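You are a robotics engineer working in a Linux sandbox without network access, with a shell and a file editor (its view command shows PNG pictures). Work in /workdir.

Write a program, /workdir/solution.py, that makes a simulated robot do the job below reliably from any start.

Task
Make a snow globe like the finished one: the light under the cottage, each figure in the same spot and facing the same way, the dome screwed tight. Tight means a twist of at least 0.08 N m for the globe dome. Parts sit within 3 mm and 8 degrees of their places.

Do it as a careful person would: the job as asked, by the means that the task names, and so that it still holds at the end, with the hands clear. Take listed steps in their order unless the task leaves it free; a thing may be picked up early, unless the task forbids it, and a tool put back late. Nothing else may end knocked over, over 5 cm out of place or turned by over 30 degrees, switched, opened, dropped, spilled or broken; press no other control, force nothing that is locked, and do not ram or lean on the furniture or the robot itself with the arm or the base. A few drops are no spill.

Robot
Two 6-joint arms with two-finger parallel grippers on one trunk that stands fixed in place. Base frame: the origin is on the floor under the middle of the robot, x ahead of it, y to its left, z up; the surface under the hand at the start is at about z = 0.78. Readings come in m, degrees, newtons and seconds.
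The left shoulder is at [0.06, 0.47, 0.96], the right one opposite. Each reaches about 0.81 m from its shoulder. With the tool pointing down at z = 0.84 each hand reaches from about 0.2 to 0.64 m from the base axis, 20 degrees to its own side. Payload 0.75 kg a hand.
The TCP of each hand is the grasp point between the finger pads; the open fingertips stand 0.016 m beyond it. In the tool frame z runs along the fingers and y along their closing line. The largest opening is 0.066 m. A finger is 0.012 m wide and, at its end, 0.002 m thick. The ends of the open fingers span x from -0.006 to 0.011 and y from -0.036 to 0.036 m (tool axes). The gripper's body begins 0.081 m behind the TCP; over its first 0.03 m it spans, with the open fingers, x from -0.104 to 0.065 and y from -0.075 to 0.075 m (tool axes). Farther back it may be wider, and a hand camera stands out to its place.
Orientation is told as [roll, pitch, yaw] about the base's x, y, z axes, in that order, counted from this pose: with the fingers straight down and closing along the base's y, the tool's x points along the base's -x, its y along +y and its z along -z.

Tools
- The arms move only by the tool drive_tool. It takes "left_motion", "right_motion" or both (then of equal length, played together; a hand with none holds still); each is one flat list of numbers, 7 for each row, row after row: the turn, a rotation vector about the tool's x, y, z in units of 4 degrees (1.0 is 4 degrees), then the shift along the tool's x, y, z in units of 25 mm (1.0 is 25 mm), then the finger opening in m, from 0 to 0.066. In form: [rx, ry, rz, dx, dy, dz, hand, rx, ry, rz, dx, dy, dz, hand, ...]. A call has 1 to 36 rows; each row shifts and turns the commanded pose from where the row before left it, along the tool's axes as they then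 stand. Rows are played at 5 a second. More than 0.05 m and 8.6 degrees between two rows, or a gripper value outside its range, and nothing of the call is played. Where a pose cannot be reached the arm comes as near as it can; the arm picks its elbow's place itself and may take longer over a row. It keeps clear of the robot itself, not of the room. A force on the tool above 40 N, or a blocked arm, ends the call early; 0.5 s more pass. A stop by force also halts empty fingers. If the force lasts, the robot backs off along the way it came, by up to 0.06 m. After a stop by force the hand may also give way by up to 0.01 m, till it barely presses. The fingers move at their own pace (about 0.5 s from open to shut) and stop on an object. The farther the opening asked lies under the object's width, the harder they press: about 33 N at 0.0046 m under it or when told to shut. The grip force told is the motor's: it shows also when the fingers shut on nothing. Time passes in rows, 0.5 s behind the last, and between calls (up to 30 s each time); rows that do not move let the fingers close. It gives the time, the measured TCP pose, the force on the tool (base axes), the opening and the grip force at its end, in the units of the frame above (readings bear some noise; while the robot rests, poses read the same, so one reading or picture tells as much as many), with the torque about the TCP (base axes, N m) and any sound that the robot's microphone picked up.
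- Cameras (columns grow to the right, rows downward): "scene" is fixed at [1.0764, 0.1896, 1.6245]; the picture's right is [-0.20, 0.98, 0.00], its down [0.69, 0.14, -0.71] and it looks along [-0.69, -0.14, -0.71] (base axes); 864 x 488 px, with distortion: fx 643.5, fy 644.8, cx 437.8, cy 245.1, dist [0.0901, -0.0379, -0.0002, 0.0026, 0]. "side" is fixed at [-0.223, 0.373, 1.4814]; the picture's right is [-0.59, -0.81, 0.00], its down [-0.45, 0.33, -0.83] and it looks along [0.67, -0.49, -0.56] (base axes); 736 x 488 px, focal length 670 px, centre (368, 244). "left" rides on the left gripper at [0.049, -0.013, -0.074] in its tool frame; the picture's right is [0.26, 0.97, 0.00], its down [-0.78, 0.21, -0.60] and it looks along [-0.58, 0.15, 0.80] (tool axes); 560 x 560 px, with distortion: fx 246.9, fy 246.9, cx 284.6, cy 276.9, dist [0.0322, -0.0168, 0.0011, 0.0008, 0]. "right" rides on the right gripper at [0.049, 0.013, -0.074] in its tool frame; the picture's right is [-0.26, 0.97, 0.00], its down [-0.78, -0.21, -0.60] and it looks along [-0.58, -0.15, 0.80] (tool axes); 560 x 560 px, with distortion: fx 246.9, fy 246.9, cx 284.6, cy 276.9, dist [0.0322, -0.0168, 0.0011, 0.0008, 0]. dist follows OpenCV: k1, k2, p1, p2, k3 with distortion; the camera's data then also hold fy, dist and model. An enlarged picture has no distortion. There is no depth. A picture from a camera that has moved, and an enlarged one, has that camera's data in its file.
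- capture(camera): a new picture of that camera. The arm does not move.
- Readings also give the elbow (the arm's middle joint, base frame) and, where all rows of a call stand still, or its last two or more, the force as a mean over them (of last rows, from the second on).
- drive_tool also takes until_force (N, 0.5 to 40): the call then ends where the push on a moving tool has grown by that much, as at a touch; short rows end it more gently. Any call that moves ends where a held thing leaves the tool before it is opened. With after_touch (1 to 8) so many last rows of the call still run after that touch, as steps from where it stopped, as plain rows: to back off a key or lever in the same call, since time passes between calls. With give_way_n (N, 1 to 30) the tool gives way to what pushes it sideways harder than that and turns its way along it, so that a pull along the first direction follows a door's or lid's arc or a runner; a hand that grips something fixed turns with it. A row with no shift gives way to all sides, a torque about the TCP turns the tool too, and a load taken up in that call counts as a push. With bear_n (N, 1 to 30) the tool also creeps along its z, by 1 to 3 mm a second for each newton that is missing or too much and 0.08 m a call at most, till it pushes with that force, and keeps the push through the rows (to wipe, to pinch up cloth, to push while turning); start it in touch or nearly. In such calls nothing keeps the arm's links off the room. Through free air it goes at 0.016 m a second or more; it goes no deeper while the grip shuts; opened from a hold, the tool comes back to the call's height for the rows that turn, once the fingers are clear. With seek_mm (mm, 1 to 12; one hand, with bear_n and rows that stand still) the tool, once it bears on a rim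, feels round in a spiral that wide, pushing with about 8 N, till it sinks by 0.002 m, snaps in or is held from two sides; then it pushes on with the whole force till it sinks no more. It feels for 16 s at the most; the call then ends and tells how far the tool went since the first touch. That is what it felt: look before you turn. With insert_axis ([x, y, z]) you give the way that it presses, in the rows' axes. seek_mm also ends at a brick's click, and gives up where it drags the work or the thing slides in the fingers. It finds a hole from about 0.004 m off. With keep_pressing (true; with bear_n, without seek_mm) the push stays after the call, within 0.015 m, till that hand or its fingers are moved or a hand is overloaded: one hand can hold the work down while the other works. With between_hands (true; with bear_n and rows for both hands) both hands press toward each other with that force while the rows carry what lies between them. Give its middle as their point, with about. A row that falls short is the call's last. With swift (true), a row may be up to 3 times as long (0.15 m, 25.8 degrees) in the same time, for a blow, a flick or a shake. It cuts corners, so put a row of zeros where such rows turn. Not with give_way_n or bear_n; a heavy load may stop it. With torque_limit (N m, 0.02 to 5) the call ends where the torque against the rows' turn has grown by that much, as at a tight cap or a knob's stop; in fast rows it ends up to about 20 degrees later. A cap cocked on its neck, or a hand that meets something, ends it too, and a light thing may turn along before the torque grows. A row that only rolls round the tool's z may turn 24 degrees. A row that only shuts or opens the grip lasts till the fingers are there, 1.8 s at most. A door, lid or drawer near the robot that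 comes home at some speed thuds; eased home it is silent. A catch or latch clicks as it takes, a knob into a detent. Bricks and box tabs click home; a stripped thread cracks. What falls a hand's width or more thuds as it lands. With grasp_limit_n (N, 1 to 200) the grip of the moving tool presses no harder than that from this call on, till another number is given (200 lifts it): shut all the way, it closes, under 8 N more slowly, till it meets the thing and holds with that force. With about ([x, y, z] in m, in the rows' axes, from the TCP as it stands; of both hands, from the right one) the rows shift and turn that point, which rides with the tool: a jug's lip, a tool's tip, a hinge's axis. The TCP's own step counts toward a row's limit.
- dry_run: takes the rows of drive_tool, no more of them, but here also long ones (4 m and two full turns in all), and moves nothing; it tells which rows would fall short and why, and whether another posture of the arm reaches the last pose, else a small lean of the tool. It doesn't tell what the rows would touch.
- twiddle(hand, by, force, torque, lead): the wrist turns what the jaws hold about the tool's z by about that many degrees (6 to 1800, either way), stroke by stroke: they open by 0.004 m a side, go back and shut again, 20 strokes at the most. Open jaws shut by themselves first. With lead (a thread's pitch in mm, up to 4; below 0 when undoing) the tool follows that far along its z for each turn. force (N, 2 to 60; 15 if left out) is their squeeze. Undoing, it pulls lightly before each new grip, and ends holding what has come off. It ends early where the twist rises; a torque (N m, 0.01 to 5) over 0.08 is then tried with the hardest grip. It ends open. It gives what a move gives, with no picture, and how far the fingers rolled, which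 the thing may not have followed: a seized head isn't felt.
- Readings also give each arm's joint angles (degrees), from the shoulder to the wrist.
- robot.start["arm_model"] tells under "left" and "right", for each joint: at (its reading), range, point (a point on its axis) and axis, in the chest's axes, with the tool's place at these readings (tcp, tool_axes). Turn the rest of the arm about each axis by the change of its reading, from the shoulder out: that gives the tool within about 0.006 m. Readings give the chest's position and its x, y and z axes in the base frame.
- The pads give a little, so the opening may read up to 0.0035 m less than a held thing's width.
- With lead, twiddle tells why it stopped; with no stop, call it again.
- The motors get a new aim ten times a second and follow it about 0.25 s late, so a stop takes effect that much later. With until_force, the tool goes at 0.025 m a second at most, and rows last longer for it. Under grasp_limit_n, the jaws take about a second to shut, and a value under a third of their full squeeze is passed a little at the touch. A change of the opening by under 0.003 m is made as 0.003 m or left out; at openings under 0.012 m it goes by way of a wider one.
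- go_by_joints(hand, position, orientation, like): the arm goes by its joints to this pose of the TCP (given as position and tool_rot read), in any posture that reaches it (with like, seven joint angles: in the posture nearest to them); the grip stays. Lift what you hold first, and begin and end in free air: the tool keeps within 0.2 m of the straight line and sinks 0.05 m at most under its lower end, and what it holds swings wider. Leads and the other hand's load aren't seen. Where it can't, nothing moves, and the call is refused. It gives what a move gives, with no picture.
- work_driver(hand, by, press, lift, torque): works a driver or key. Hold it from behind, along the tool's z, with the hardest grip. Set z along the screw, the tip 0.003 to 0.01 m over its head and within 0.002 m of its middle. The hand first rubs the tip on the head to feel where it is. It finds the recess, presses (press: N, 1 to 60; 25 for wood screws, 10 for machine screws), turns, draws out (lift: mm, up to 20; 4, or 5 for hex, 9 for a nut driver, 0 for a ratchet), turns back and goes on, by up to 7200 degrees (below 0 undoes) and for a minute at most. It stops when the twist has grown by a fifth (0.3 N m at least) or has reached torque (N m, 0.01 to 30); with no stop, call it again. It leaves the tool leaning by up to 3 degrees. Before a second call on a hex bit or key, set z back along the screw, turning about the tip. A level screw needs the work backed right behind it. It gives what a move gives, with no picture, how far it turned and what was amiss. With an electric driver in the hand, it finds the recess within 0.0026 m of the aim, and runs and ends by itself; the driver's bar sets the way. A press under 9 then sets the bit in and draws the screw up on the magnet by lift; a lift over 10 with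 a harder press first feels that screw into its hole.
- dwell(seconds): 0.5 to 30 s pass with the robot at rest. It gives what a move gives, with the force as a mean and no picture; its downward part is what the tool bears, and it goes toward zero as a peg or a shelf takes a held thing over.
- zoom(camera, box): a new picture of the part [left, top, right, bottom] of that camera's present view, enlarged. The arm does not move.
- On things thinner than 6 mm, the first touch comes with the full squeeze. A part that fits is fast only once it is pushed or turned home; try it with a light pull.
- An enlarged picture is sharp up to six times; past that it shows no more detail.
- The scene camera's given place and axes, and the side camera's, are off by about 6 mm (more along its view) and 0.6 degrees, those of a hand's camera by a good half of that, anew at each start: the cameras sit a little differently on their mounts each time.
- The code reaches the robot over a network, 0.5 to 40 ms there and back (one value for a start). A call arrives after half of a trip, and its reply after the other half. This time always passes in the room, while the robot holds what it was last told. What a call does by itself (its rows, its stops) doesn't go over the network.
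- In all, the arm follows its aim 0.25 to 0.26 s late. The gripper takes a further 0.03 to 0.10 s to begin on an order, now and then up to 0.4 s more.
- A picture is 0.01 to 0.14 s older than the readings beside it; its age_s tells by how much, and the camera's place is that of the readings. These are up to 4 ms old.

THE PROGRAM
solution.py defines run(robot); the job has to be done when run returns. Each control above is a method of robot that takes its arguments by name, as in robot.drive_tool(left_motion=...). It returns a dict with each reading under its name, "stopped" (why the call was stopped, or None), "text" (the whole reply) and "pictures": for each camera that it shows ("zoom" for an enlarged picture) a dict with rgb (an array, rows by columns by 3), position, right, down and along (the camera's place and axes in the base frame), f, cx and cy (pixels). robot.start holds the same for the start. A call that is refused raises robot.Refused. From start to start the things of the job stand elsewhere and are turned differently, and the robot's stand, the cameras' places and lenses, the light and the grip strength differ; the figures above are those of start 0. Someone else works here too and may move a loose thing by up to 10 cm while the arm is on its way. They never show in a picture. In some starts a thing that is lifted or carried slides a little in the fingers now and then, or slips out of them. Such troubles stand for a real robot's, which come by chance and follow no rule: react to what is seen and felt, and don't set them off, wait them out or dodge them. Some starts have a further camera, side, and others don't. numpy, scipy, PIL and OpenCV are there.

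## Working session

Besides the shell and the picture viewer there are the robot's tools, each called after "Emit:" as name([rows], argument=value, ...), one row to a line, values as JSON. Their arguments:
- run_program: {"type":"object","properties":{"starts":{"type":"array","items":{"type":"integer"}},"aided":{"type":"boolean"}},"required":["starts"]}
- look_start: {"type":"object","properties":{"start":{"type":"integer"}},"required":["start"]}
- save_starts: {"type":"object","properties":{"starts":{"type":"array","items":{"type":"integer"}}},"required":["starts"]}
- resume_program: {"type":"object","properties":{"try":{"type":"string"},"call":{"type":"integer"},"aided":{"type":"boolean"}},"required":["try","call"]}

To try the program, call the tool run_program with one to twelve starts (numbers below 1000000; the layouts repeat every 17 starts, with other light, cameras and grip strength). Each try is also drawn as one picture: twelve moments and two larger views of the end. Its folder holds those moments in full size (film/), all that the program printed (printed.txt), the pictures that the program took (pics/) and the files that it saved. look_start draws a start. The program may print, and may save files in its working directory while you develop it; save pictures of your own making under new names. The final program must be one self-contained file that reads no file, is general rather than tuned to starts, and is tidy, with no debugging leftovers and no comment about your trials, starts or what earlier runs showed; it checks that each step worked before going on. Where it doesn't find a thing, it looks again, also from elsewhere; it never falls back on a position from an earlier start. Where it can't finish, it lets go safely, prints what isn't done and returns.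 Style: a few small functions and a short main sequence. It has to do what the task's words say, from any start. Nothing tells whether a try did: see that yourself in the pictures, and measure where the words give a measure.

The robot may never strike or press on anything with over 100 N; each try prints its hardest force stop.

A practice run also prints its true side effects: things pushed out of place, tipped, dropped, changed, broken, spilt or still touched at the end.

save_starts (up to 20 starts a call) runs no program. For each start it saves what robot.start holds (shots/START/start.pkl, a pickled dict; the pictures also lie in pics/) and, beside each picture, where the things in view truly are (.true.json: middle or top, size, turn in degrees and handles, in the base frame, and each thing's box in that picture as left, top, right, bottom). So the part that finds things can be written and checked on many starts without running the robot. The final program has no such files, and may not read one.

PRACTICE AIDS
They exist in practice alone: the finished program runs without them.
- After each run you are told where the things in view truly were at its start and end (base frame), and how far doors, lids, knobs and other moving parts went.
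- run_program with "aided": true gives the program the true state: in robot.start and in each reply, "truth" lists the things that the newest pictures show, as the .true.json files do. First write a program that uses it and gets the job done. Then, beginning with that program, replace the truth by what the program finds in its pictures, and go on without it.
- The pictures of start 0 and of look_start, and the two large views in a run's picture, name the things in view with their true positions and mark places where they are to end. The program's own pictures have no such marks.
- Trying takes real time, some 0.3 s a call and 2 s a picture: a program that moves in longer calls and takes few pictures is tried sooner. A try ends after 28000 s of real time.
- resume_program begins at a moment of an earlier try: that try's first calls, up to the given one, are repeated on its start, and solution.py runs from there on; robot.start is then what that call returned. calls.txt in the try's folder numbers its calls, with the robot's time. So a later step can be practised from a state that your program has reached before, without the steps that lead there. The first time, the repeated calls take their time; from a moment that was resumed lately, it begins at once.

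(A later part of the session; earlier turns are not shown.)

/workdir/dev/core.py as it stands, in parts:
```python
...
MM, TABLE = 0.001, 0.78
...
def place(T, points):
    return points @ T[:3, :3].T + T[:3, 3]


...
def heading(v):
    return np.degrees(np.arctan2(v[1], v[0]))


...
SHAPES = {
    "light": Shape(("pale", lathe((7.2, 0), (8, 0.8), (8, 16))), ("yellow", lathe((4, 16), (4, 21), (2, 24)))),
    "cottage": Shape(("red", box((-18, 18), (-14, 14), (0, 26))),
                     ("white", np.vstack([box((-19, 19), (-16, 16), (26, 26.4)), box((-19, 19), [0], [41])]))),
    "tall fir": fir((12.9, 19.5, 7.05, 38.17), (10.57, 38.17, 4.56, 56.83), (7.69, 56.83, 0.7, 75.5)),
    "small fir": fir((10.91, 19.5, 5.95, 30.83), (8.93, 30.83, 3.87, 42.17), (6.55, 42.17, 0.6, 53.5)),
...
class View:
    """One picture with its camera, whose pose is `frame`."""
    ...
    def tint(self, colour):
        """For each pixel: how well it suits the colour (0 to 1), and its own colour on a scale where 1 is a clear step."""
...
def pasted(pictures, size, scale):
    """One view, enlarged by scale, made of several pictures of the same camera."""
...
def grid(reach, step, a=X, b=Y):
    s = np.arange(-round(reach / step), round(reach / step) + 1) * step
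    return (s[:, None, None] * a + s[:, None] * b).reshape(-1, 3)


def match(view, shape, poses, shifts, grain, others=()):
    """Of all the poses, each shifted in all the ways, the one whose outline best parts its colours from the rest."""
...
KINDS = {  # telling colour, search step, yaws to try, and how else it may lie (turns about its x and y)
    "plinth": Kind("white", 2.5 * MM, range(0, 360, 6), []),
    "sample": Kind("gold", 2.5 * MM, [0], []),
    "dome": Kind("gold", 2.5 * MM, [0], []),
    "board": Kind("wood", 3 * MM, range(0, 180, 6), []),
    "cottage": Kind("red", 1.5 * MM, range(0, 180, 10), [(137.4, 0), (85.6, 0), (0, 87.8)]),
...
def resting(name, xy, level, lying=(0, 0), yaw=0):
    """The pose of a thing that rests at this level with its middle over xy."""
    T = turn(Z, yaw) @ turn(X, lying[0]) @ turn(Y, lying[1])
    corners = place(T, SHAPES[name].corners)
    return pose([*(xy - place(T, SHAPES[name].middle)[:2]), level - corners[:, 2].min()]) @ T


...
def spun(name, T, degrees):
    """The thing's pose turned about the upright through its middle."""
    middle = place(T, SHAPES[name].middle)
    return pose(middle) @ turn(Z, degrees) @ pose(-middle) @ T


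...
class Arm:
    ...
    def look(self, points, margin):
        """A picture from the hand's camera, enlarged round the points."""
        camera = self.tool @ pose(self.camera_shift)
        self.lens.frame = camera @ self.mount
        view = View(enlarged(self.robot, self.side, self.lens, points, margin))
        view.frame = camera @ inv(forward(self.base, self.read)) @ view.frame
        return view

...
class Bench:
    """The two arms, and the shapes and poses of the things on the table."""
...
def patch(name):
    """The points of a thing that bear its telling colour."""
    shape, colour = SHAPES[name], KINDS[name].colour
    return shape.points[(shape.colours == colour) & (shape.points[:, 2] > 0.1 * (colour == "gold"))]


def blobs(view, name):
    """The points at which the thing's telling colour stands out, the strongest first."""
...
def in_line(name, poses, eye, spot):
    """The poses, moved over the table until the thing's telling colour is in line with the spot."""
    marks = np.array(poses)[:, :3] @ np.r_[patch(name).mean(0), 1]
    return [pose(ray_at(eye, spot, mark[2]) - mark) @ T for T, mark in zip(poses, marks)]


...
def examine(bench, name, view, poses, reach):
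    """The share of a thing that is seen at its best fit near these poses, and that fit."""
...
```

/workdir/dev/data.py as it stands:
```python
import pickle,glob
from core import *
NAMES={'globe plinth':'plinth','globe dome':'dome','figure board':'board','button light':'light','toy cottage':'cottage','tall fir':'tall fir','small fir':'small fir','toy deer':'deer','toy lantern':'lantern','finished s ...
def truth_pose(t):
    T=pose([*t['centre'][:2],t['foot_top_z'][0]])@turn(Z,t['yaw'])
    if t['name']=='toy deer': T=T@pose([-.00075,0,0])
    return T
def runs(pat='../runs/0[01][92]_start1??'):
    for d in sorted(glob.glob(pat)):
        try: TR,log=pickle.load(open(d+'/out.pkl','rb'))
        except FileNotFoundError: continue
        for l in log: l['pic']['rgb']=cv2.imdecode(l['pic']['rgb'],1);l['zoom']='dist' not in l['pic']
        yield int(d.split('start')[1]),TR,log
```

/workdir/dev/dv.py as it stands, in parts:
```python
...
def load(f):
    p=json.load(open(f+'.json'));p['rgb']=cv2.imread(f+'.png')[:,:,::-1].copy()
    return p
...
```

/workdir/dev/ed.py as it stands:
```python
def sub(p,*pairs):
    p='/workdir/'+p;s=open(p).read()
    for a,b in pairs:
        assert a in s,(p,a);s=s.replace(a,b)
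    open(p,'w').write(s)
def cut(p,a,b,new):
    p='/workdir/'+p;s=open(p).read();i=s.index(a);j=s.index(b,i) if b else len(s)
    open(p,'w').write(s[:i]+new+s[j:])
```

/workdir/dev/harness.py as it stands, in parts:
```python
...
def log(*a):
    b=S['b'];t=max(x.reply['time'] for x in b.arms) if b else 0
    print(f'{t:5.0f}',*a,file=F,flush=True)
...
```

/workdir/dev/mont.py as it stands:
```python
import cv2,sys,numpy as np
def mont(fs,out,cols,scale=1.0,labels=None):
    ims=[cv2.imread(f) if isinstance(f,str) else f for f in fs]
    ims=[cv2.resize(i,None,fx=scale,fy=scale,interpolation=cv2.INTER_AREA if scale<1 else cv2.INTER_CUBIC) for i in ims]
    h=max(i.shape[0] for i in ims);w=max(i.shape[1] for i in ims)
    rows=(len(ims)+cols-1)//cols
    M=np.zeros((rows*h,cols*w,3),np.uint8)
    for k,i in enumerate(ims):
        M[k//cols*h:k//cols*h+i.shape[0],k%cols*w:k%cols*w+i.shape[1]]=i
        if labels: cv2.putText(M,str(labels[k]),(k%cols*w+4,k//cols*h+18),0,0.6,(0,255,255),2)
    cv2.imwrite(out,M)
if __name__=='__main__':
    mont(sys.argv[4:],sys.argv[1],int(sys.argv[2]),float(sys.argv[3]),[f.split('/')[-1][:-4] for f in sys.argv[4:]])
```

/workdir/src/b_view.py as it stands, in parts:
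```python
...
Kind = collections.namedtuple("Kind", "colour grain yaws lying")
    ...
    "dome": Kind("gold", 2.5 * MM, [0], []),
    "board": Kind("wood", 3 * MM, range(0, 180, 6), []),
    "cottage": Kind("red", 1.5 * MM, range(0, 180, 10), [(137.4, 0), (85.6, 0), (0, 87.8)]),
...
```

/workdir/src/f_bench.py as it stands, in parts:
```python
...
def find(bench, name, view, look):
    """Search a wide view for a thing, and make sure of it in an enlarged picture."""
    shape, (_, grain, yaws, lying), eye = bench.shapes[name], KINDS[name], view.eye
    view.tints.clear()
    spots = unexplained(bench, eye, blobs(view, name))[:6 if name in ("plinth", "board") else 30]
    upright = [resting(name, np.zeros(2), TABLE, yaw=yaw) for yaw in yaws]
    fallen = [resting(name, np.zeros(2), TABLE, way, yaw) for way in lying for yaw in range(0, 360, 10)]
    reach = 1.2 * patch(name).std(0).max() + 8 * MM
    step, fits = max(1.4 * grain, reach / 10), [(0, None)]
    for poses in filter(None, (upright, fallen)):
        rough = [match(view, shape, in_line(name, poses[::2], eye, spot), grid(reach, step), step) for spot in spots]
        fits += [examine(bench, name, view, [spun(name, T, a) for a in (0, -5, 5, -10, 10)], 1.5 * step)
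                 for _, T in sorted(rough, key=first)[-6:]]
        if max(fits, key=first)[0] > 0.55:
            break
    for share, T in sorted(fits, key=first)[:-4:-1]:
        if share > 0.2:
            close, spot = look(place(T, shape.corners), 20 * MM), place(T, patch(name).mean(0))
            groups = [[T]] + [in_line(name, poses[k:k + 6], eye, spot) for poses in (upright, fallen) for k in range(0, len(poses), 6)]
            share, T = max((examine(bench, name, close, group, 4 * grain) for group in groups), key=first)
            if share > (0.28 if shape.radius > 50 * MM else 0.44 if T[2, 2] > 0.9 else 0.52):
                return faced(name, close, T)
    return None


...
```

```bash
cd /workdir; python3 dev/mont.py dev/m1.png 2 1.0 runs/046_start219/v010_findlight.jpg runs/046_start219/v008_findlantern.jpg runs/046_start219/v006_findtallfir.jpg runs/046_start219/v004_findboard.jpg; tail -3 runs/046_start219/log.txt; cat dev/harness.py 2>/dev/null | head -120; ls dev
```

```text
    9 SURVEY v52 tal 81 0.471,0.029,0 | lan 67 0.396,0.124,0 | lig 76 0.272,0.120,0
    9 PRINT Trying again: neither hand has a way to bring the light to its place
    9 CP 174 survey
import sys,os,time,pickle,traceback
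import core
from core import *
from data import NAMES,truth_pose
from dv import draw
np.set_printoptions(precision=1,suppress=True,linewidth=200,floatmode='fixed')
F=open('log.txt','w');N=[0];S={'b':None,'fits':[]}
def log(*a):
    b=S['b'];t=max(x.reply['time'] for x in b.arms) if b else 0
    print(f'{t:5.0f}',*a,file=F,flush=True)
def snap(tag,view,items,others=()):
    N[0]+=1;cv2.imwrite(f'v{N[0]:03d}_{tag.replace(" ","")}.jpg',draw(view,items,others,crop=False,size=560));return N[0]
def truth(r):
    out={}
    for t in r.get('truth',[]):
        if t['name'] in NAMES:
            out[NAMES[t['name']]]=truth_pose(t);S.setdefault('raw',{})[NAMES[t['name']]]=t
    return out
D=np.array([1e3,1e3,1e3,57.3,57.3,57.3])
def wrap(obj,name):
    def deco(fn):
        old=getattr(obj,name);setattr(obj,name,lambda *a,**k:fn(old,*a,**k))
    return deco
@wrap(core.Bench,'__init__')
def _(old,self,robot): old(self,robot);S['b']=self
@wrap(core,'refine')
def _(old,view,shape,T,*a,**k):
    r=old(view,shape,T,*a,**k);S['fits'].append((view,shape,r[0],r[1]));return r
def told(arm,name):
    th=truth(arm.reply)
    if name in th and 'plinth' in th:
        t=S['raw'][name];p=place(inv(th['plinth']),np.array(t['centre']))/MM-SEATS[name]-SHAPES[name].middle/MM
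        return f"TRUE rel {p} yaw {(t['yaw']-S['raw']['plinth']['yaw']+180)%360-180:.0f} tilt {t['tilt']} pl {S['raw']['plinth']['centre'][:2]} {S['raw']['plinth']['yaw']}"
    return ''
@wrap(core,'sight')
def _(old,bench,arm,name,reach,*a):
    S['then']=(arm.tool[:3,3]-S.get('at',0))/MM;S['fits']=[];s0=arm.shoulder.copy();T0=bench.things[name];H=arm.held;T1=lambda:bench.things.get(name,S['fits'][0][2])
    try: return old(bench,arm,name,reach,*a)
    finally:
      if S['fits']:
        v,sh,T,q=max([f for f in S['fits'] if f[1] is bench.shapes[name]],key=lambda f:f[3]);items=[(sh,T1())];x=''
        if arm.load and len(S['fits'])>1 and 'plinth' in bench.things:
            items.append((SHAPES[arm.load],arm.tool@arm.held));rel=inv(bench.seat(arm.load))@arm.tool@arm.held
            x=f"held {S.get('like',(0,0))[1]:.2f} moved {norm(step_to(H,arm.held)[:3])/MM:.1f},{norm(step_to(H,arm.held)[3:])*57:.1f} rel {rel[:3,3]/MM} tilt {rel[:2,2]*57}"+(f" yaw {heading(rel[:2,0]):.1f}" if arm.load not in ROUND else '')+f" Fz {arm.reply[arm.side+'_ft_force'][2]} miss {S['miss']} then {S['then']}"
        n=snap(name,v,items)
        log(f' v{n} {name} {q:.2f} shift',(arm.shoulder-s0)[:2]/MM,x or step_to(T0,T1())*D)
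@wrap(core,'likeliest')
def _(old,*a): S['like']=old(*a);return S['like']
@wrap(core,'plan')
def _(old,arms,room,name,*a):
    t=time.time();m=old(arms,room,name,*a);l=[np.degrees(np.arctan2(-T[2,0],-T[2,2])) for T in(m.start@m.grasp,m.goal@m.grasp)]
    log('==',name,m.arm.side,'lean',np.round(l),'w',m.width,'from',m.start[:3,3].round(3).tolist(),'to','seat' if m.final else m.goal[:3,3].round(3).tolist(),f'{time.time()-t:.1f}s');return m
@wrap(core,'prepare')
def _(old,bench,arm): old(bench,arm);log(' prepared',arm.side,'cam',arm.camera_shift/MM,'off',arm.offsets,'sh',(arm.shoulder-arm.base)/MM)
@wrap(core.Arm,'find_fingers')
def _(old,arm):
    S['fits']=[];old(arm);f=S['fits'];log(' fingers',*[f'{T[:3,3]/MM} {q:.2f}' for _,_,T,q in f[-3:]],'rival',max([q for _,_,T,q in f if norm(T[:3,3]+arm.camera_shift)>3*MM],default=0).round(2))
@wrap(core.Arm,'grip')
def _(old,arm,opening,**k):
    old(arm,opening,**k)
    if opening==0: log(' gap',round(arm.gap/MM,1),'F',arm.reply[arm.side+'_finger_force'],'miss',S.get('miss'),'trim',arm.trim/MM)
@wrap(core.Arm,'alight')
def _(old,arm,T,*a,**k): old(arm,T,*a,**k);S['miss']=(arm.tool-T)[:3,3]/MM;S['at']=arm.tool[:3,3]-arm.shoulder;S['at']=arm.tool[:3,3]
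@wrap(core.Arm,'note')
def _(old,arm,r):
    old(arm,r)
    if S['b']:
        for l in r.get('text','').split('\n'):
            if 'sound' in l or 'heard' in l or 'reach' in l or l.startswith('stopped'): log(' !!',l[:200])
@wrap(core,'let_go')
def _(old,arm):
    name=arm.load;x=told(arm,name) if name else '';old(arm)
    if name and x: log(' before letting go',x);log(' after',told(arm,name))
@wrap(core,'check_seat')
def _(old,bench,arm,name):
    try: return old(bench,arm,name)
    finally:
        v,sh,T,q=S['fits'][-1];T,q=S.get('like',(T,q))
        if sh is SHAPES[name]: o=inv(bench.seat(name))@T;log(f' v{snap("seat"+name,v,[(sh,T)])} SEAT {name} {q:.2f}',o[:3,3]/MM,f'tilt {angle(o[:3,2],Z):.1f} yaw {heading(o[:,0]):.1f}')
@wrap(core,'find')
def _(old,bench,name,view,look):
    S['ex']=[];T=old(bench,name,view,look);best=max([e for e in S['ex'] if e[0] is not view] or S['ex'] or [None],key=lambda e:e and e[1])
    if best: N[0]+=1;cv2.imwrite(f'v{N[0]:03d}_find{name.replace(" ","")}.jpg',draw(best[0],[(bench.shapes[name],best[2])],size=400))
    x=f"{name[:3]} {'MISS' if T is None else ''}{best[1]*100 if best else 0:.0f}"
    if T is not None: x+=f' {T[0,3]:.3f},{T[1,3]:.3f},{(T[2,3]-TABLE)/MM:.0f}'+(f' y{heading(T[:,0]):.0f}' if name not in ROUND else '')+(f' tilt{angle(T[:3,2],Z):.0f}' if T[2,2]<.99 else '')
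    S['found'].append(x);return T
@wrap(core,'examine')
def _(old,bench,name,view,*a): r=old(bench,name,view,*a);S['ex'].append((view,*r));return r
@wrap(core,'survey')
def _(old,bench):
    S['found']=[]
    try: old(bench)
    finally:
        if S['found']: log('SURVEY',f'v{N[0]}',' | '.join(S['found']))
@wrap(core,'twist')
def _(old,arm,poses,tw):
    n=len(tw);r=old(arm,poses,tw);truth(arm.reply);d,p=(S.get('raw',{}).get(n,dict(yaw=0,centre=[0,0,0],tilt=0)) for n in('dome','plinth'))
    log(' twists',*[round(t*100) for t in tw[n:]],r,'Fz',arm.reply[arm.side+'_ft_force'][2],'dome',d['centre'][2],'pl',p['yaw'],p['centre'][:2]);return r
@wrap(core,'screw')
def _(old,bench):
    try: old(bench)
    finally:
        if 'dome' in bench.things: log(' twists height',round((bench.things['dome']-bench.seat('dome'))[2,3]/MM,1))
def final(robot):
    r=robot.capture(camera='scene');th=truth(r)
    if 'plinth' not in th: return
    o=[]
    for n in SEATS:
        if n in th:
            t=S['raw'][n];p=place(inv(th['plinth']),np.array(t['centre']))/MM-SEATS[n]-SHAPES[n].middle/MM;y=(t['yaw']-S['raw']['plinth']['yaw']+180)%360-180
            o.append(n[:3]+(' ok' if norm(p)<2.2 and t['tilt']<4 and (n in ROUND or abs(y)<4) else f" BAD {p} yaw {y:.0f} tilt {t['tilt']}"))
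    log('FINAL',*o,'plinth',S['raw']['plinth']['centre'][:2],S['raw']['plinth']['yaw'])
# ---- dumps and checkpoints
import copy
S['calls']=0;S['holds']=[];S['lags']=[]
class Counting:
    def __init__(s,r): s.r=r;s.start=r.start;s.Refused=r.Refused
    def __getattr__(s,k):
        def f(**a):
            S['calls']+=1;r=getattr(s.r,k)(**a)
__pycache__
build.py
cam0.py
col.pkl
collect.py
core.py
core_old.py
data.py
dv.py
ed.py
emu.py
ex.py
full.py
harness.py
hd.py
kin.pkl
last.sh
lib0.py
m1.png
m3.png
mont.py
pecks.sh
plot.py
res.sh
shapes0.py
sol_aided.py
sv.py
t1.py
t10.py
t11.py
t12.py
t13.py
t14.py
t15.py
t16.py
t17.py
t18.py
t19.py
t2.py
t20.py
t21.py
t22.py
t23.py
t24.py
t25.py
t25b.py
t26.py
t27.py
t28.py
t29.py
t3.py
t30.py
t31.py
t31b.py
t31c.py
t32.py
t32b.py
t33.py
t34.py
t35.py
t36.py
t37.py
t38.py
t39.py
t4.py
t40.py
t41.py
t42.py
t43.py
t5.py
t6.py
t7.py
t8.py
t9.py
truth.txt
v.png
x1.py
x2.py
```

View /workdir/runs/046_start219/film.png

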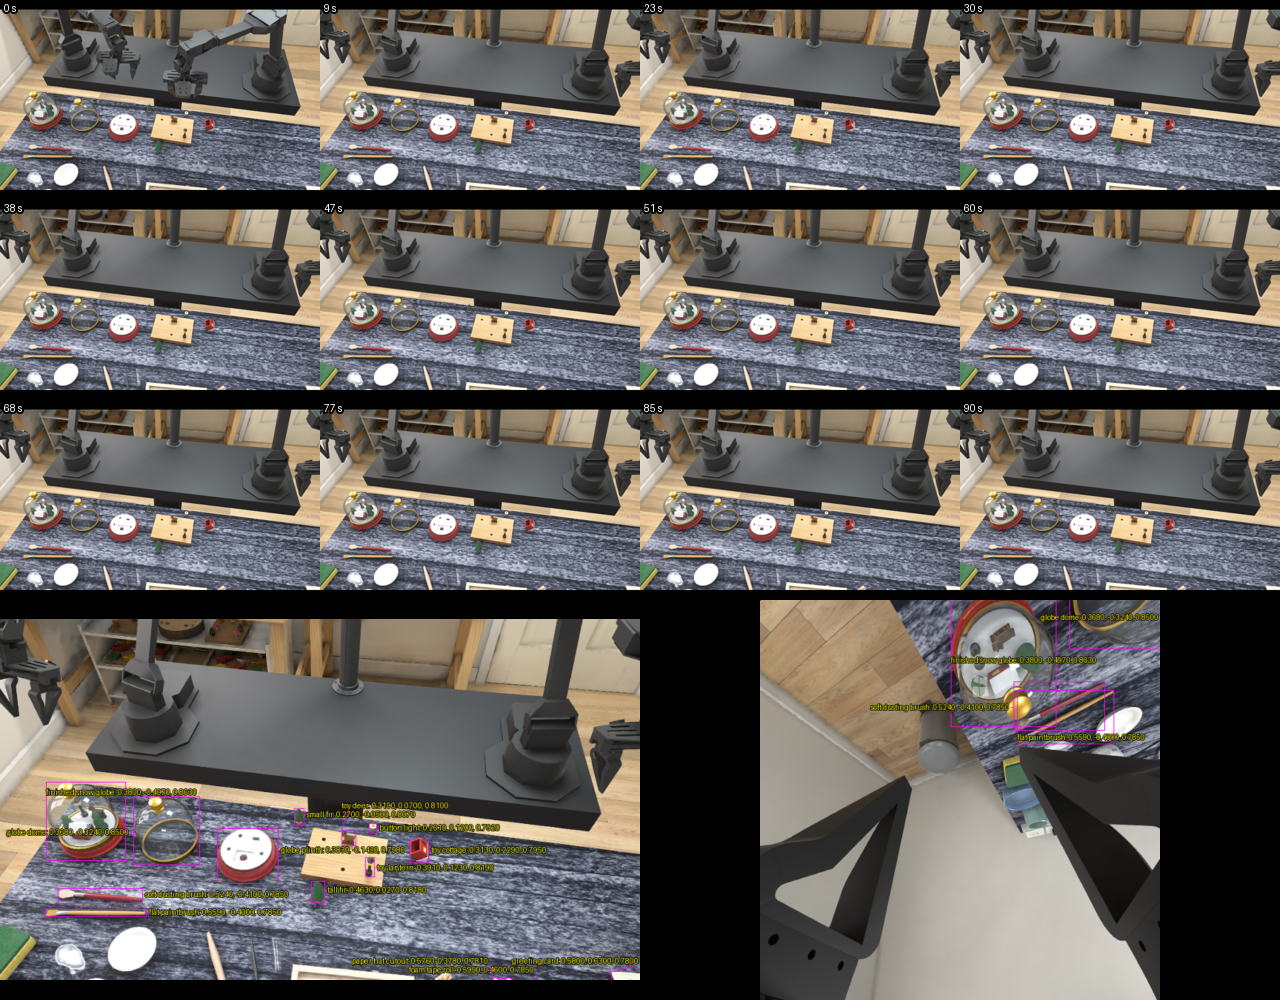

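View /workdir/dev/m1.png

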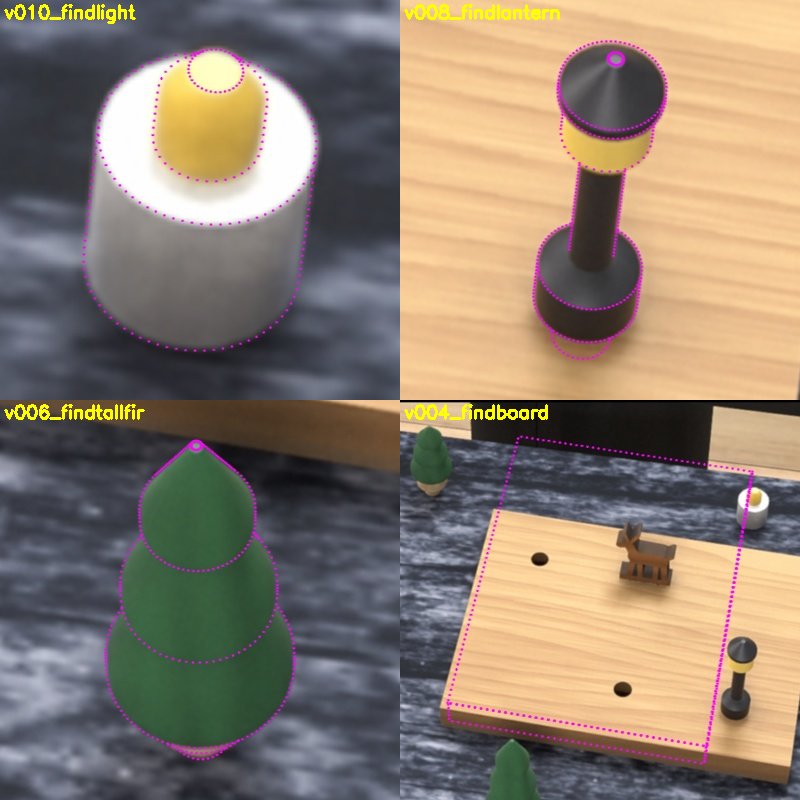

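```bash
cd /workdir; cat dev/t17.py; cat dev/emu.py; sed -n 120,200p dev/harness.py; cat dev/build.py; ls runs/046_start219/pics | head -30; ls shots
```

```text
import sys,time,core
from emu import *
INV={v:k for k,v in NAMES.items()}
fits=[];wide=[];old=core.examine
def rf(b,n,v,*a):
    r=old(b,n,v,*a);(wide if v is view else fits).append((v,SHAPES[n],r[1],r[0]));return r
core.examine=rf
want=[int(a) for a in sys.argv[1:]];ims=[];labs=[]
for s,TR,log in runs():
    if want and s not in want: continue
    scene,look,R=emulator(log);o=[]
    b=Bench.__new__(Bench);b.things={};b.done=[];b.shapes=SHAPES;b.robot=R();b.robot.start={'pictures':{'scene':log[0]['pic']}};view,look=next(viewpoints(b));t0=time.process_time();ref=None
    for n in KINDS:
        fits.clear();wide.clear();T=find(b,n,view,look);t=TR[INV[n]];q='/'.join(f'{max(f[3] for f in fits if f[0] is v)*100:.0f}' for v in dict.fromkeys(f[0] for f in fits))+'('+','.join(f'{x*100:.0f}' for x in sorted([f[3] for f in wide])[::-1][:2])+')'
        if T is None:
            o.append(f'{n[:3]} MISS {q}')
            for f in sorted(wide,key=lambda f:-f[3])[:2]+sorted(fits,key=lambda f:-f[3])[:1]: ims.append(draw(f[0],[(f[1],f[2])],size=300));labs.append(f'{s} {n} {f[3]:.2f}')
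            continue
        b.things[n]=T;c=place(T,SHAPES[n].corners);z=c[:,2].min()-t['foot_top_z'][0];c=(c.min(0)+c.max(0))/2 if t['tilt']>10 else place(T,SHAPES[n].middle)
        d=(c-t['centre'])/MM;y=(heading(T[:,0])-t['yaw']+180)%360-180
        if n in('board',): y=(y+90)%180-90
        o.append(f"{n[:3]} "+(f"{d[0]:.0f},{d[1]:.0f} " if n in('plinth','light') or norm(d)>30 else '')+(f'DZ{z/MM:.0f} ' if abs(z)>2*MM else '')+(f'Y{y:.0f} ' if n not in(*ROUND,'sample') and abs(y)>3 else '')+(f"TILT{angle(T[:3,2],Z):.0f}/{t['tilt']} " if abs(angle(T[:3,2],Z)-t['tilt'])>4 else '')+q)
    print(s,f'{time.process_time()-t0:.0f}s',' | '.join(o),flush=True)
if ims: mont(ims[:20],f'm{1+(want[:1]>[107])}.png',5,1,labs)
from dv import *
from data import *
def emulator(log):
    """look(points,margin) for the scene camera, pasted together from the saved pictures"""
    full=log[0]['pic'];scene=View(full);srcs=[full]+sorted([l['pic'] for l in log[1:] if l['cam']=='scene'],key=lambda p:p['f'])
    class R:
        n=0
        def zoom(self,camera,box):
            R.n+=1
            l,t,r,b=box;W,H=scene.size;s=W/(r-l);f=full['f']*s;cx,cy=(full['cx']-l)*s,(full['cy']-t)*s
            u,v=np.meshgrid(np.arange(W)+.5,np.arange(H)+.5);P=place(scene.frame,np.dstack([(u-cx)/f,(v-cy)/f,0*u+1]))
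            out=None
            for p in srcs:
                if p is not full and s<1.6: break
                w=View({**p,'rgb':p['rgb'][:1,:1]});uv=w.pixels(P).astype(np.float32)-.5
                im=cv2.remap(p['rgb'],uv[...,0],uv[...,1],cv2.INTER_CUBIC)
                ok=(uv>1).all(2)&(uv<np.array(p['rgb'].shape[1::-1])-2).all(2)
                if out is None: out=im
                else: out[ok]=im[ok]
            return {'pictures':{'zoom':dict(rgb=out,f=f,cx=cx,cy=cy,**{k:full[k] for k in('position','right','down','along')})}}
    return scene,(lambda points,margin:View(enlarged(R(),'scene',scene,points,margin))),R
if __name__=='__main__':
    for s,TR,log in runs():
        o=[]
        for l in log:
            if l['tag']=='figure board' and l['zoom']:
                v=View(l['pic']);T=truth_pose(TR['figure board'])
                P=place(T,grid(.04,.002).reshape(41,41,3)+[0,0,.016]);c=v.sample(v.rgb,P).reshape(-1,3);c=np.median(c[c.max(1)>0],0);L=np.log(c+8)
                o.append(f"{l['cam']} {L[0]-L[1]:.2f} {L[2]-L[1]:.2f} {c.max():.0f}")
        print(s,np.round(log[0]['pic']['position'],2),*o)
            S['calls']+=1;r=getattr(s.r,k)(**a)
            if k=='zoom': S['pic']=r['pictures']['zoom']
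            return r
        return f
@wrap(core,'check_hold')
def _(old,arm,view,others):
    d=dict(load=arm.load,png=cv2.imencode('.jpg',S['pic']['rgb'],[1,97])[1],pic={k:v for k,v in S['pic'].items() if k!='rgb'},frame=view.frame.copy(),tool=arm.tool,held=arm.held,gap=arm.gap,
           plinth=others[1][1] if len(others)>1 else None,seated=list(S['b'].done),truth=arm.reply.get('truth'),n=N[0]+1)
    S['holds'].append(d);old(arm,view,others);d['after']=arm.held
@wrap(core.Arm,'follow')
def _(old,arm,path,*a,**k):
    before=arm.read.copy();old(arm,path,*a,**k);S['lags'].append((arm.side,arm.load,arm.aim.copy(),arm.read.copy(),arm.way.copy(),before,arm.reply[arm.side+'_ft_force'],arm.reply[arm.side+'_torque']))
def checkpoint(bench,tag):
    st=dict(things=copy.deepcopy(bench.things),seated=list(bench.done),arms=[{k:copy.deepcopy(v) for k,v in vars(a).items() if k not in('robot','lens')} for a in bench.arms],calls=S['calls'])
    for a in st['arms']: a['reply']={k:v for k,v in a['reply'].items() if k!='pictures'}
    pickle.dump(st,open(f"cp{S['calls']}.pkl",'wb'));log('CP',S['calls'],tag)
@wrap(core,'survey')
def _(old,bench): checkpoint(bench,'survey');old(bench)
@wrap(core,'screw')
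def _(old,bench,*a): checkpoint(bench,'screw');return old(bench,*a)
def resume(robot,folder,call):
    """make the next Bench take over the state at that checkpoint"""
    import dv
    robot.start['pictures']={c:dv.load(sorted(__import__('glob').glob(f'/workdir/runs/*{folder[3:]}/pics/000_{c}.png'))[-1][:-4]) for c in('scene','left','right')}
    robot.start.setdefault('arm_model',pickle.load(open('/workdir/shots/0/start.pkl','rb'))['arm_model'])
    S['calls']=call;f=f'/workdir/runs/{folder}/cp{call}.pkl'
    if not os.path.exists(f): return
    st=pickle.load(open(f,'rb'))
    @wrap(core.Bench,'__init__')
    def _(old,self,robot):
        old(self,robot)
        for n in st['seated']: self.take_in(n)
        self.things=st['things']
        for a,d in zip(self.arms,st['arms']): vars(a).update(d)
def run(robot,main=None):
    import builtins
    core.print=lambda *a:(log('PRINT',*a),builtins.print(*a))
    try: (main or core.run)(Counting(robot))
    except Exception: log(traceback.format_exc());raise
    finally:
        if S.get('tw'): log(' twists',S['tw'])
        pickle.dump((S['holds'],S['lags']),open('dump.pkl','wb'))
    final(robot);log('END')

def part(folder,call,steps=None,main=None):
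    def go(robot):
        resume(robot,folder,call)
        if steps: core.STEPS[:]=core.STEPS[core.STEPS.index(steps[0]):core.STEPS.index(steps[-1])+1]
        run(robot,main)
    return go
import glob
src=''.join(open(f).read() for f in sorted(glob.glob('/workdir/src/?_*.py')))
open('/workdir/dev/core.py','w').write(src)
000_left.json
000_left.png
000_right.json
000_right.png
000_scene.json
000_scene.png
000_side.json
000_side.png
004_scene.json
004_scene.png
005_zoom.json
005_zoom.png
006_zoom.json
006_zoom.png
007_zoom.json
007_zoom.png
008_zoom.json
008_zoom.png
009_zoom.json
009_zoom.png
010_zoom.json
010_zoom.png
011_zoom.json
011_zoom.png
012_zoom.json
012_zoom.png
013_zoom.json
013_zoom.png
015_zoom.json
015_zoom.png
0
1
10
1000
1001
1002
1003
11
12
13
14
15
16
17
18
19
2
20
3
32
33
4
49
5
50
54321
54322
54323
6
7
777777
777778
777779
8
9
900001
900002
```

```bash
cd /workdir/dev; cat dv.py | head -50; cat > t44.py <<'E'
import sys,glob,core
from emu import *
def wide(folder):
    fs=sorted(glob.glob(f'../runs/{folder}/pics/*_scene.png'));scene=load(fs[1][:-4]);k=int(fs[1].split('/')[-1][:3])
    pics=[load(f'../runs/{folder}/pics/{k+i:03d}_zoom') for i in range(1,8)]
    return pasted(pics,View(scene).size,2.2)
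if __name__=='__main__':
  for folder in sys.argv[1:]:
    view=wide(folder);name='board'
    b=Bench.__new__(Bench);b.things={};b.done=[];b.shapes=SHAPES
    shape,(_,grain,yaws,lying),eye=SHAPES[name],KINDS[name],view.eye
    spots=blobs(view,name)[:10];print(spots.round(3))
    upright=[resting(name,np.zeros(2),TABLE,yaw=yaw) for yaw in yaws]
    reach=1.2*patch(name).std(0).max()+8*MM;step=max(1.4*grain,reach/10);print(reach,step)
    for spot in spots:
        q,T=match(view,shape,in_line(name,upright[::2],eye,spot),grid(reach,step),step)
        s,U=examine(b,name,view,[spun(name,T,a) for a in (0,-5,5,-10,10)],1.5*step)
        print(round(q,2),T[:2,3].round(3),round(heading(T[:,0])),'->',round(s,2),U[:2,3].round(3),round(heading(U[:,0])))
    cv2.imwrite('m1.png',cv2.resize(np.vstack([view.rgb[...,::-1],np.dstack([view.tint('wood')[...,0]*255]*3)]),None,fx=.5,fy=.5))
E
python3 t44.py 046_start219
```

```text
import json,pickle,glob
from core import *
from mont import mont
def load(f):
    p=json.load(open(f+'.json'));p['rgb']=cv2.imread(f+'.png')[:,:,::-1].copy()
    return p
def draw(view,items,others=(),crop=None,size=500,gamma=1):
    """items: [(shape,T)]; crop to them"""
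    P=[s.outline(T,view.eye,others)[0] for s,T in items]
    uv=view.pixels(np.vstack(P))
    if crop is False: lo,w=np.zeros(2),view.size.max()
    else:
        lo,hi=uv.min(0).clip(0,view.size),uv.max(0).clip(0,view.size);w=(hi-lo).max()*1.2+10;lo=(lo+hi)/2-w/2
    s=size/w
    im=cv2.warpAffine((255*(view.rgb[:,:,::-1]/255)**gamma).astype(np.uint8),np.array([[s,0,-(lo[0]-.5)*s-.5],[0,s,-(lo[1]-.5)*s-.5]]),(size,size),flags=cv2.INTER_CUBIC)
    for u in (uv-lo)*s-.5: cv2.circle(im,tuple(np.round(u.clip(-999,9999)*16).astype(int)),10,(255,0,255),-1,cv2.LINE_AA,4)
    return im
def shift_search(view,shape,T,rng,others=()):
    o=shape.outline(T,view.eye,others);k=view.shows(o[0],-50);P,out=o[0][k][::2],o[1][k][::2]
    uv=view.pixels(P);n=unit(view.pixels(P+out*1e-4)-uv)
    d=((P-view.eye)@view.frame[:3,2]).mean();px=d/view.f[0]
    s=max(1.,0.25*MM/px)
    g=cv2.GaussianBlur(view.rgb,(0,0),s);b=np.sqrt(g.mean(2)+20)[...,None]
    gx=cv2.Sobel(g,-1,1,0)/b;gy=cv2.Sobel(g,-1,0,1)/b
    r=np.arange(-rng/px,rng/px,1.5*s);D=np.stack(np.meshgrid(r,r),-1).reshape(-1,2)
    sc=[]
    for Dk in np.array_split(D,len(D)//2000+1):
        m=(uv[None]+Dk[:,None]-.5).astype(np.float32)
        e=norm(cv2.remap(gx,m[...,0],m[...,1],1)*n[:,:1]+cv2.remap(gy,m[...,0],m[...,1],1)*n[:,1:],axis=2)
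        sc.append((e*e/(e*e+9)).mean(1))
    t=D[np.concatenate(sc).argmax()]*px
    return nudged(T,np.r_[view.frame[:3,:2]@t,0,0,0])
from scipy.spatial import cKDTree
from scipy.optimize import least_squares
def fit_shape(fn,par,free,obs,rounds=3,spacing=.5,verbose=True):
    """obs: list of [view,T,spread,(kwargs)]"""
    par=dict(par)
    for rd in range(rounds):
        E=[]
        for o in obs:
            sh=Shape(fn(**par,**(o[3] if len(o)>3 else {})),spacing)
            if o[2] is not None: o[1],q=refine(o[0],sh,o[1],o[2],(1.5 if rd==0 else .6)*MM)
            else: q=0
            ol=sh.outline(o[1],o[0].eye);ol=[a[o[0].shows(ol[0])] for a in ol]
            rr=(1.0 if rd==0 else .5 if rd==1 else .3)*MM
            off,w,px=edge_candidates(o[0],ol,rr);w=w*np.exp(-.5*(off/rr)**2);j=w.argmax(1);i=np.arange(len(j));k=w[i,j]>.3
            E.append((o[0].pixels(ol[0]+ol[1]*off[i,j][:,None])[k],px,q))
        def res(x):
            p={**par,**dict(zip(free,x))};r=[(x[:len(free)]-[par[k] for k in free])*.05]
            key=tuple(x[:len(free)])
[[ 0.418 -0.66   0.796]
 [ 0.372  0.056  0.796]
 [ 0.24  -0.66   0.796]
 [ 0.498 -0.654  0.796]
 [ 0.24  -0.356  0.796]
 [ 0.176 -0.588  0.796]
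 [ 0.238  0.152  0.796]
 [ 0.236 -0.096  0.796]
 [ 0.238  0.31   0.796]
 [ 0.238 -0.2    0.796]]
0.08831109250251415 0.008831109250251415
0.39 [ 0.33  -0.634] 84 -> 0.19 [ 0.328 -0.639] 84
0.7 [0.346 0.056] 0 -> 0.45 [0.34  0.049] -2
0.51 [ 0.302 -0.651] 0 -> 0.28 [ 0.301 -0.661] -1
0.35 [ 0.419 -0.619] 48 -> 0.16 [ 0.421 -0.631] 48
0.28 [ 0.275 -0.435] 84 -> 0.2 [ 0.273 -0.422] 90
0.35 [ 0.264 -0.659] 0 -> 0.33 [ 0.267 -0.659] -1
0.29 [0.273 0.152] 84 -> 0.14 [0.269 0.153] 84
0.23 [ 0.262 -0.008] 96 -> 0.11 [ 0.264 -0.011] 101
0.24 [0.185 0.231] 84 -> 0.14 [0.187 0.228] 90
0.23 [ 0.273 -0.288] 96 -> 0.16 [ 0.274 -0.286] 90[ WARN:0@2.710] global loadsave.cpp:1063 imwrite_ Unsupported depth image for selected encoder is fallbacked to CV_8U.
```

```bash
cd /workdir/dev; cat > /tmp/e.py <<'E'
from ed import *
sub('src/f_bench.py',
('''            close, spot = look(place(T, shape.corners), 20 * MM), place(T, patch(name).mean(0))
''','''            reach = max(4 * grain, shape.radius / 4)
            close, spot = look(place(T, shape.corners), reach + 14 * MM), place(T, patch(name).mean(0))
'''),
('examine(bench, name, close, group, 4 * grain)','examine(bench, name, close, group, reach)'))
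sub('src/b_view.py',('Kind("wood", 3 * MM, range(0, 180, 6), [])','Kind("wood", 3 * MM, range(0, 180, 3), [])'))
sub('dev/harness.py',("    S['found']=[]\n","    S['found']=[];S['fits']=[]\n"),("        if S['found']: log('SURVEY'","        S['fits']=[];S['ex']=[]\n        if S['found']: log('SURVEY'"))
E
PYTHONPATH=. python3 /tmp/e.py; python3 build.py; python3 t44.py 046_start219 2>&1 | tail -10 | head -3; (python3 t17.py 102 103 104 105 106 107 108 109 > /tmp/a.txt 2>&1 & python3 t17.py 110 111 112 113 114 115 116 117 118 > /tmp/b.txt 2>&1; wait); cat /tmp/a.txt /tmp/b.txt | cut -c1-330; nproc
```

```text
0.4 [ 0.33  -0.642] 90 -> 0.27 [ 0.322 -0.639] 90
0.84 [0.372 0.074] 90 -> 0.96 [0.364 0.07 ] 88
0.51 [ 0.302 -0.651] 0 -> 0.28 [ 0.301 -0.661] -1
102 26s pli -5,-10 67(71,46) | sam 56(57,11) | dom 58(53,20) | boa 85(86,36) | cot 99(97,33) | tal 83(76,30) | sma 89(82,21) | lan 71(86,38) | dee 69(68,52) | lig -8,-12 89(76,46)
103 30s pli 25,-6 66(68,43) | sam 28,-16 51(52,14) | dom 71(72,71) | boa 88(86,86) | cot 94(88,28) | tal 91(88,27) | sma 77(80,14) | lan 72(77,25) | dee 74(77,38) | lig 23,-8 86(82,42)
104 27s pli 3,-6 58(51,44) | sam 56(56,15) | dom 68(67,67) | boa 83(83,35) | cot 99(98,32) | tal 90(94,21) | sma 59(62,9) | lan 64(73,73) | dee 72(68,66) | lig -0,-3 83(80,32)
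105 24s pli -11,6 68(69,44) | sam 56(56,8) | dom 61(58,58) | boa 88(87,35) | cot 98(96,32) | tal 85(80,31) | sma 87(84,20) | lan 78(86,41) | dee 74(72,42) | lig -12,7 85(74,42)
106 24s pli -1,5 62(57,49) | sam 58(58,7) | dom 65(67,21) | boa 92(92,36) | cot 99(98,26) | tal 93(92,29) | sma 90(91,17) | lan 78(89,32) | dee 78(70,39) | lig -1,4 86(83,31)
107 24s pli -3,-17 67(70,46) | sam 56(57,56) | dom 57(54,54) | boa 91(85,23) | cot 98(94,29) | tal 89(81,33) | sma 85(82,21) | lan 68(81,40) | dee 72(67,34) | lig -7,-20 91(91,22)
108 27s pli -7,-2 69(72,46) | sam 59(59,7) | dom 67(64,20) | boa 93(91,91) | cot 100(98,40) | tal 85(80,50) | sma 80(62,16) | lan 76(86,34) | dee 77(41,31) | lig -9,-3 89(82,34)
110 28s pli -3,-7 61(61,17) | sam 33(34,34) | dom 58(56,56) | boa 72(70,30) | cot 89(89,16) | tal 88(86,36) | sma 89(86,7) | lan 84(86,26) | dee 78(68,67) | lig -3,-6 82(81,11)
113 32s pli 12,-6 70(70,43) | sam 59(59,58) | dom 67(65,19) | boa 80(81,19) | cot 100(96,26) | tal 89(83,26) | sma 85(71,19) | lan 86(82,32) | dee 76(51,45) | lig 12,-6 88(83,24)
114 28s pli 14,-12 64(66,19) | sam 43(43,43) | dom 69(66,66) | boa 86(86,86) | cot 94(93,29) | tal 93(88,30) | sma 89(84,11) | lan 80(89,23) | dee 70(44,36) | lig 12,-11 68(71,18)
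116 25s pli 4,-4 68(71,19) | sam 49(49,49) | dom 65(64,64) | boa 85(79,79) | cot 98(97,30) | tal 88(90,31) | sma 89(86,10) | lan 70(73,34) | dee 81(78,40) | lig 2,-4 84(75,36)
117 29s pli 16,-6 69(72,18) | sam 62(65,65) | dom 65(68,21) | boa 91(85,35) | cot DZ11 94(79,33) | tal 74(54,33) | sma 81(70,15) | lan 87(82,31) | dee 77(63,40) | lig 20,-6 81(70,26)
118 30s pli -12,16 67(73,18) | sam -18,25 51(53,52) | dom 61(61,25) | boa 78(76,38) | cot DZ11 92(76,34) | tal 87(83,48) | sma 70(43,21) | lan 67(70,33) | dee 79(73,52) | lig -9,11 93(79,31)
2
```

```bash
cd /workdir; cp dev/full.py solution.py; cat dev/full.py; cat dev/pecks.sh; cat dev/last.sh
```

```text
import sys
sys.path.insert(0,'/workdir/dev')
import harness
run=harness.run
#!/bin/bash
# one line per move: pecks, seat check, troubles
cd /workdir; n=$(ls runs | tail -1 | cut -d_ -f1)
for d in runs/${n}_*; do echo; echo "#### $d"; sed 's/  */ /g; s/-0\.0\b/0/g; s/\[ /[/g; s/tall fir/tall/; s/small fir/small/' $d/log.txt | awk '
/ == /{l=$6" "$7; gsub(/\.0/,"",l); printf "\n%s %s %s%s%s: ",$1,$3,substr($4,1,1),l,($0~/to seat/?"":" relay"); next}
/ gap /{ if (match($0,/miss \[[^]]*\]/)) printf "g%s%s ",$3,substr($0,RSTART+5,RLENGTH-5)}
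/held/{ if (match($0,/rel \[[^]]*\]/)) {r=substr($0,RSTART+5,RLENGTH-6); split(r,a," "); if (a[3]<11.9) printf "(%s) ",r}}
/SEAT/{printf "SEAT %s ",$5}
/MISS/{printf "\n  %s ",substr($0,1,200)}
/PRINT|twists|FINAL|Error|!!/{printf "\n  %s ",substr($0,1,200)}' | cut -c1-300; done
#!/bin/bash
# show the logs of the last run batch
cd /workdir; n=$(ls runs | tail -1 | cut -d_ -f1)
for d in runs/${n}_*; do echo "#### $d"; sed 's/  */ /g; s/-0\.0\b/0/g; s/\[ /[/g' $d/log.txt | grep -E "${1:-.}" | cut -c1-${2:-220}; done
```

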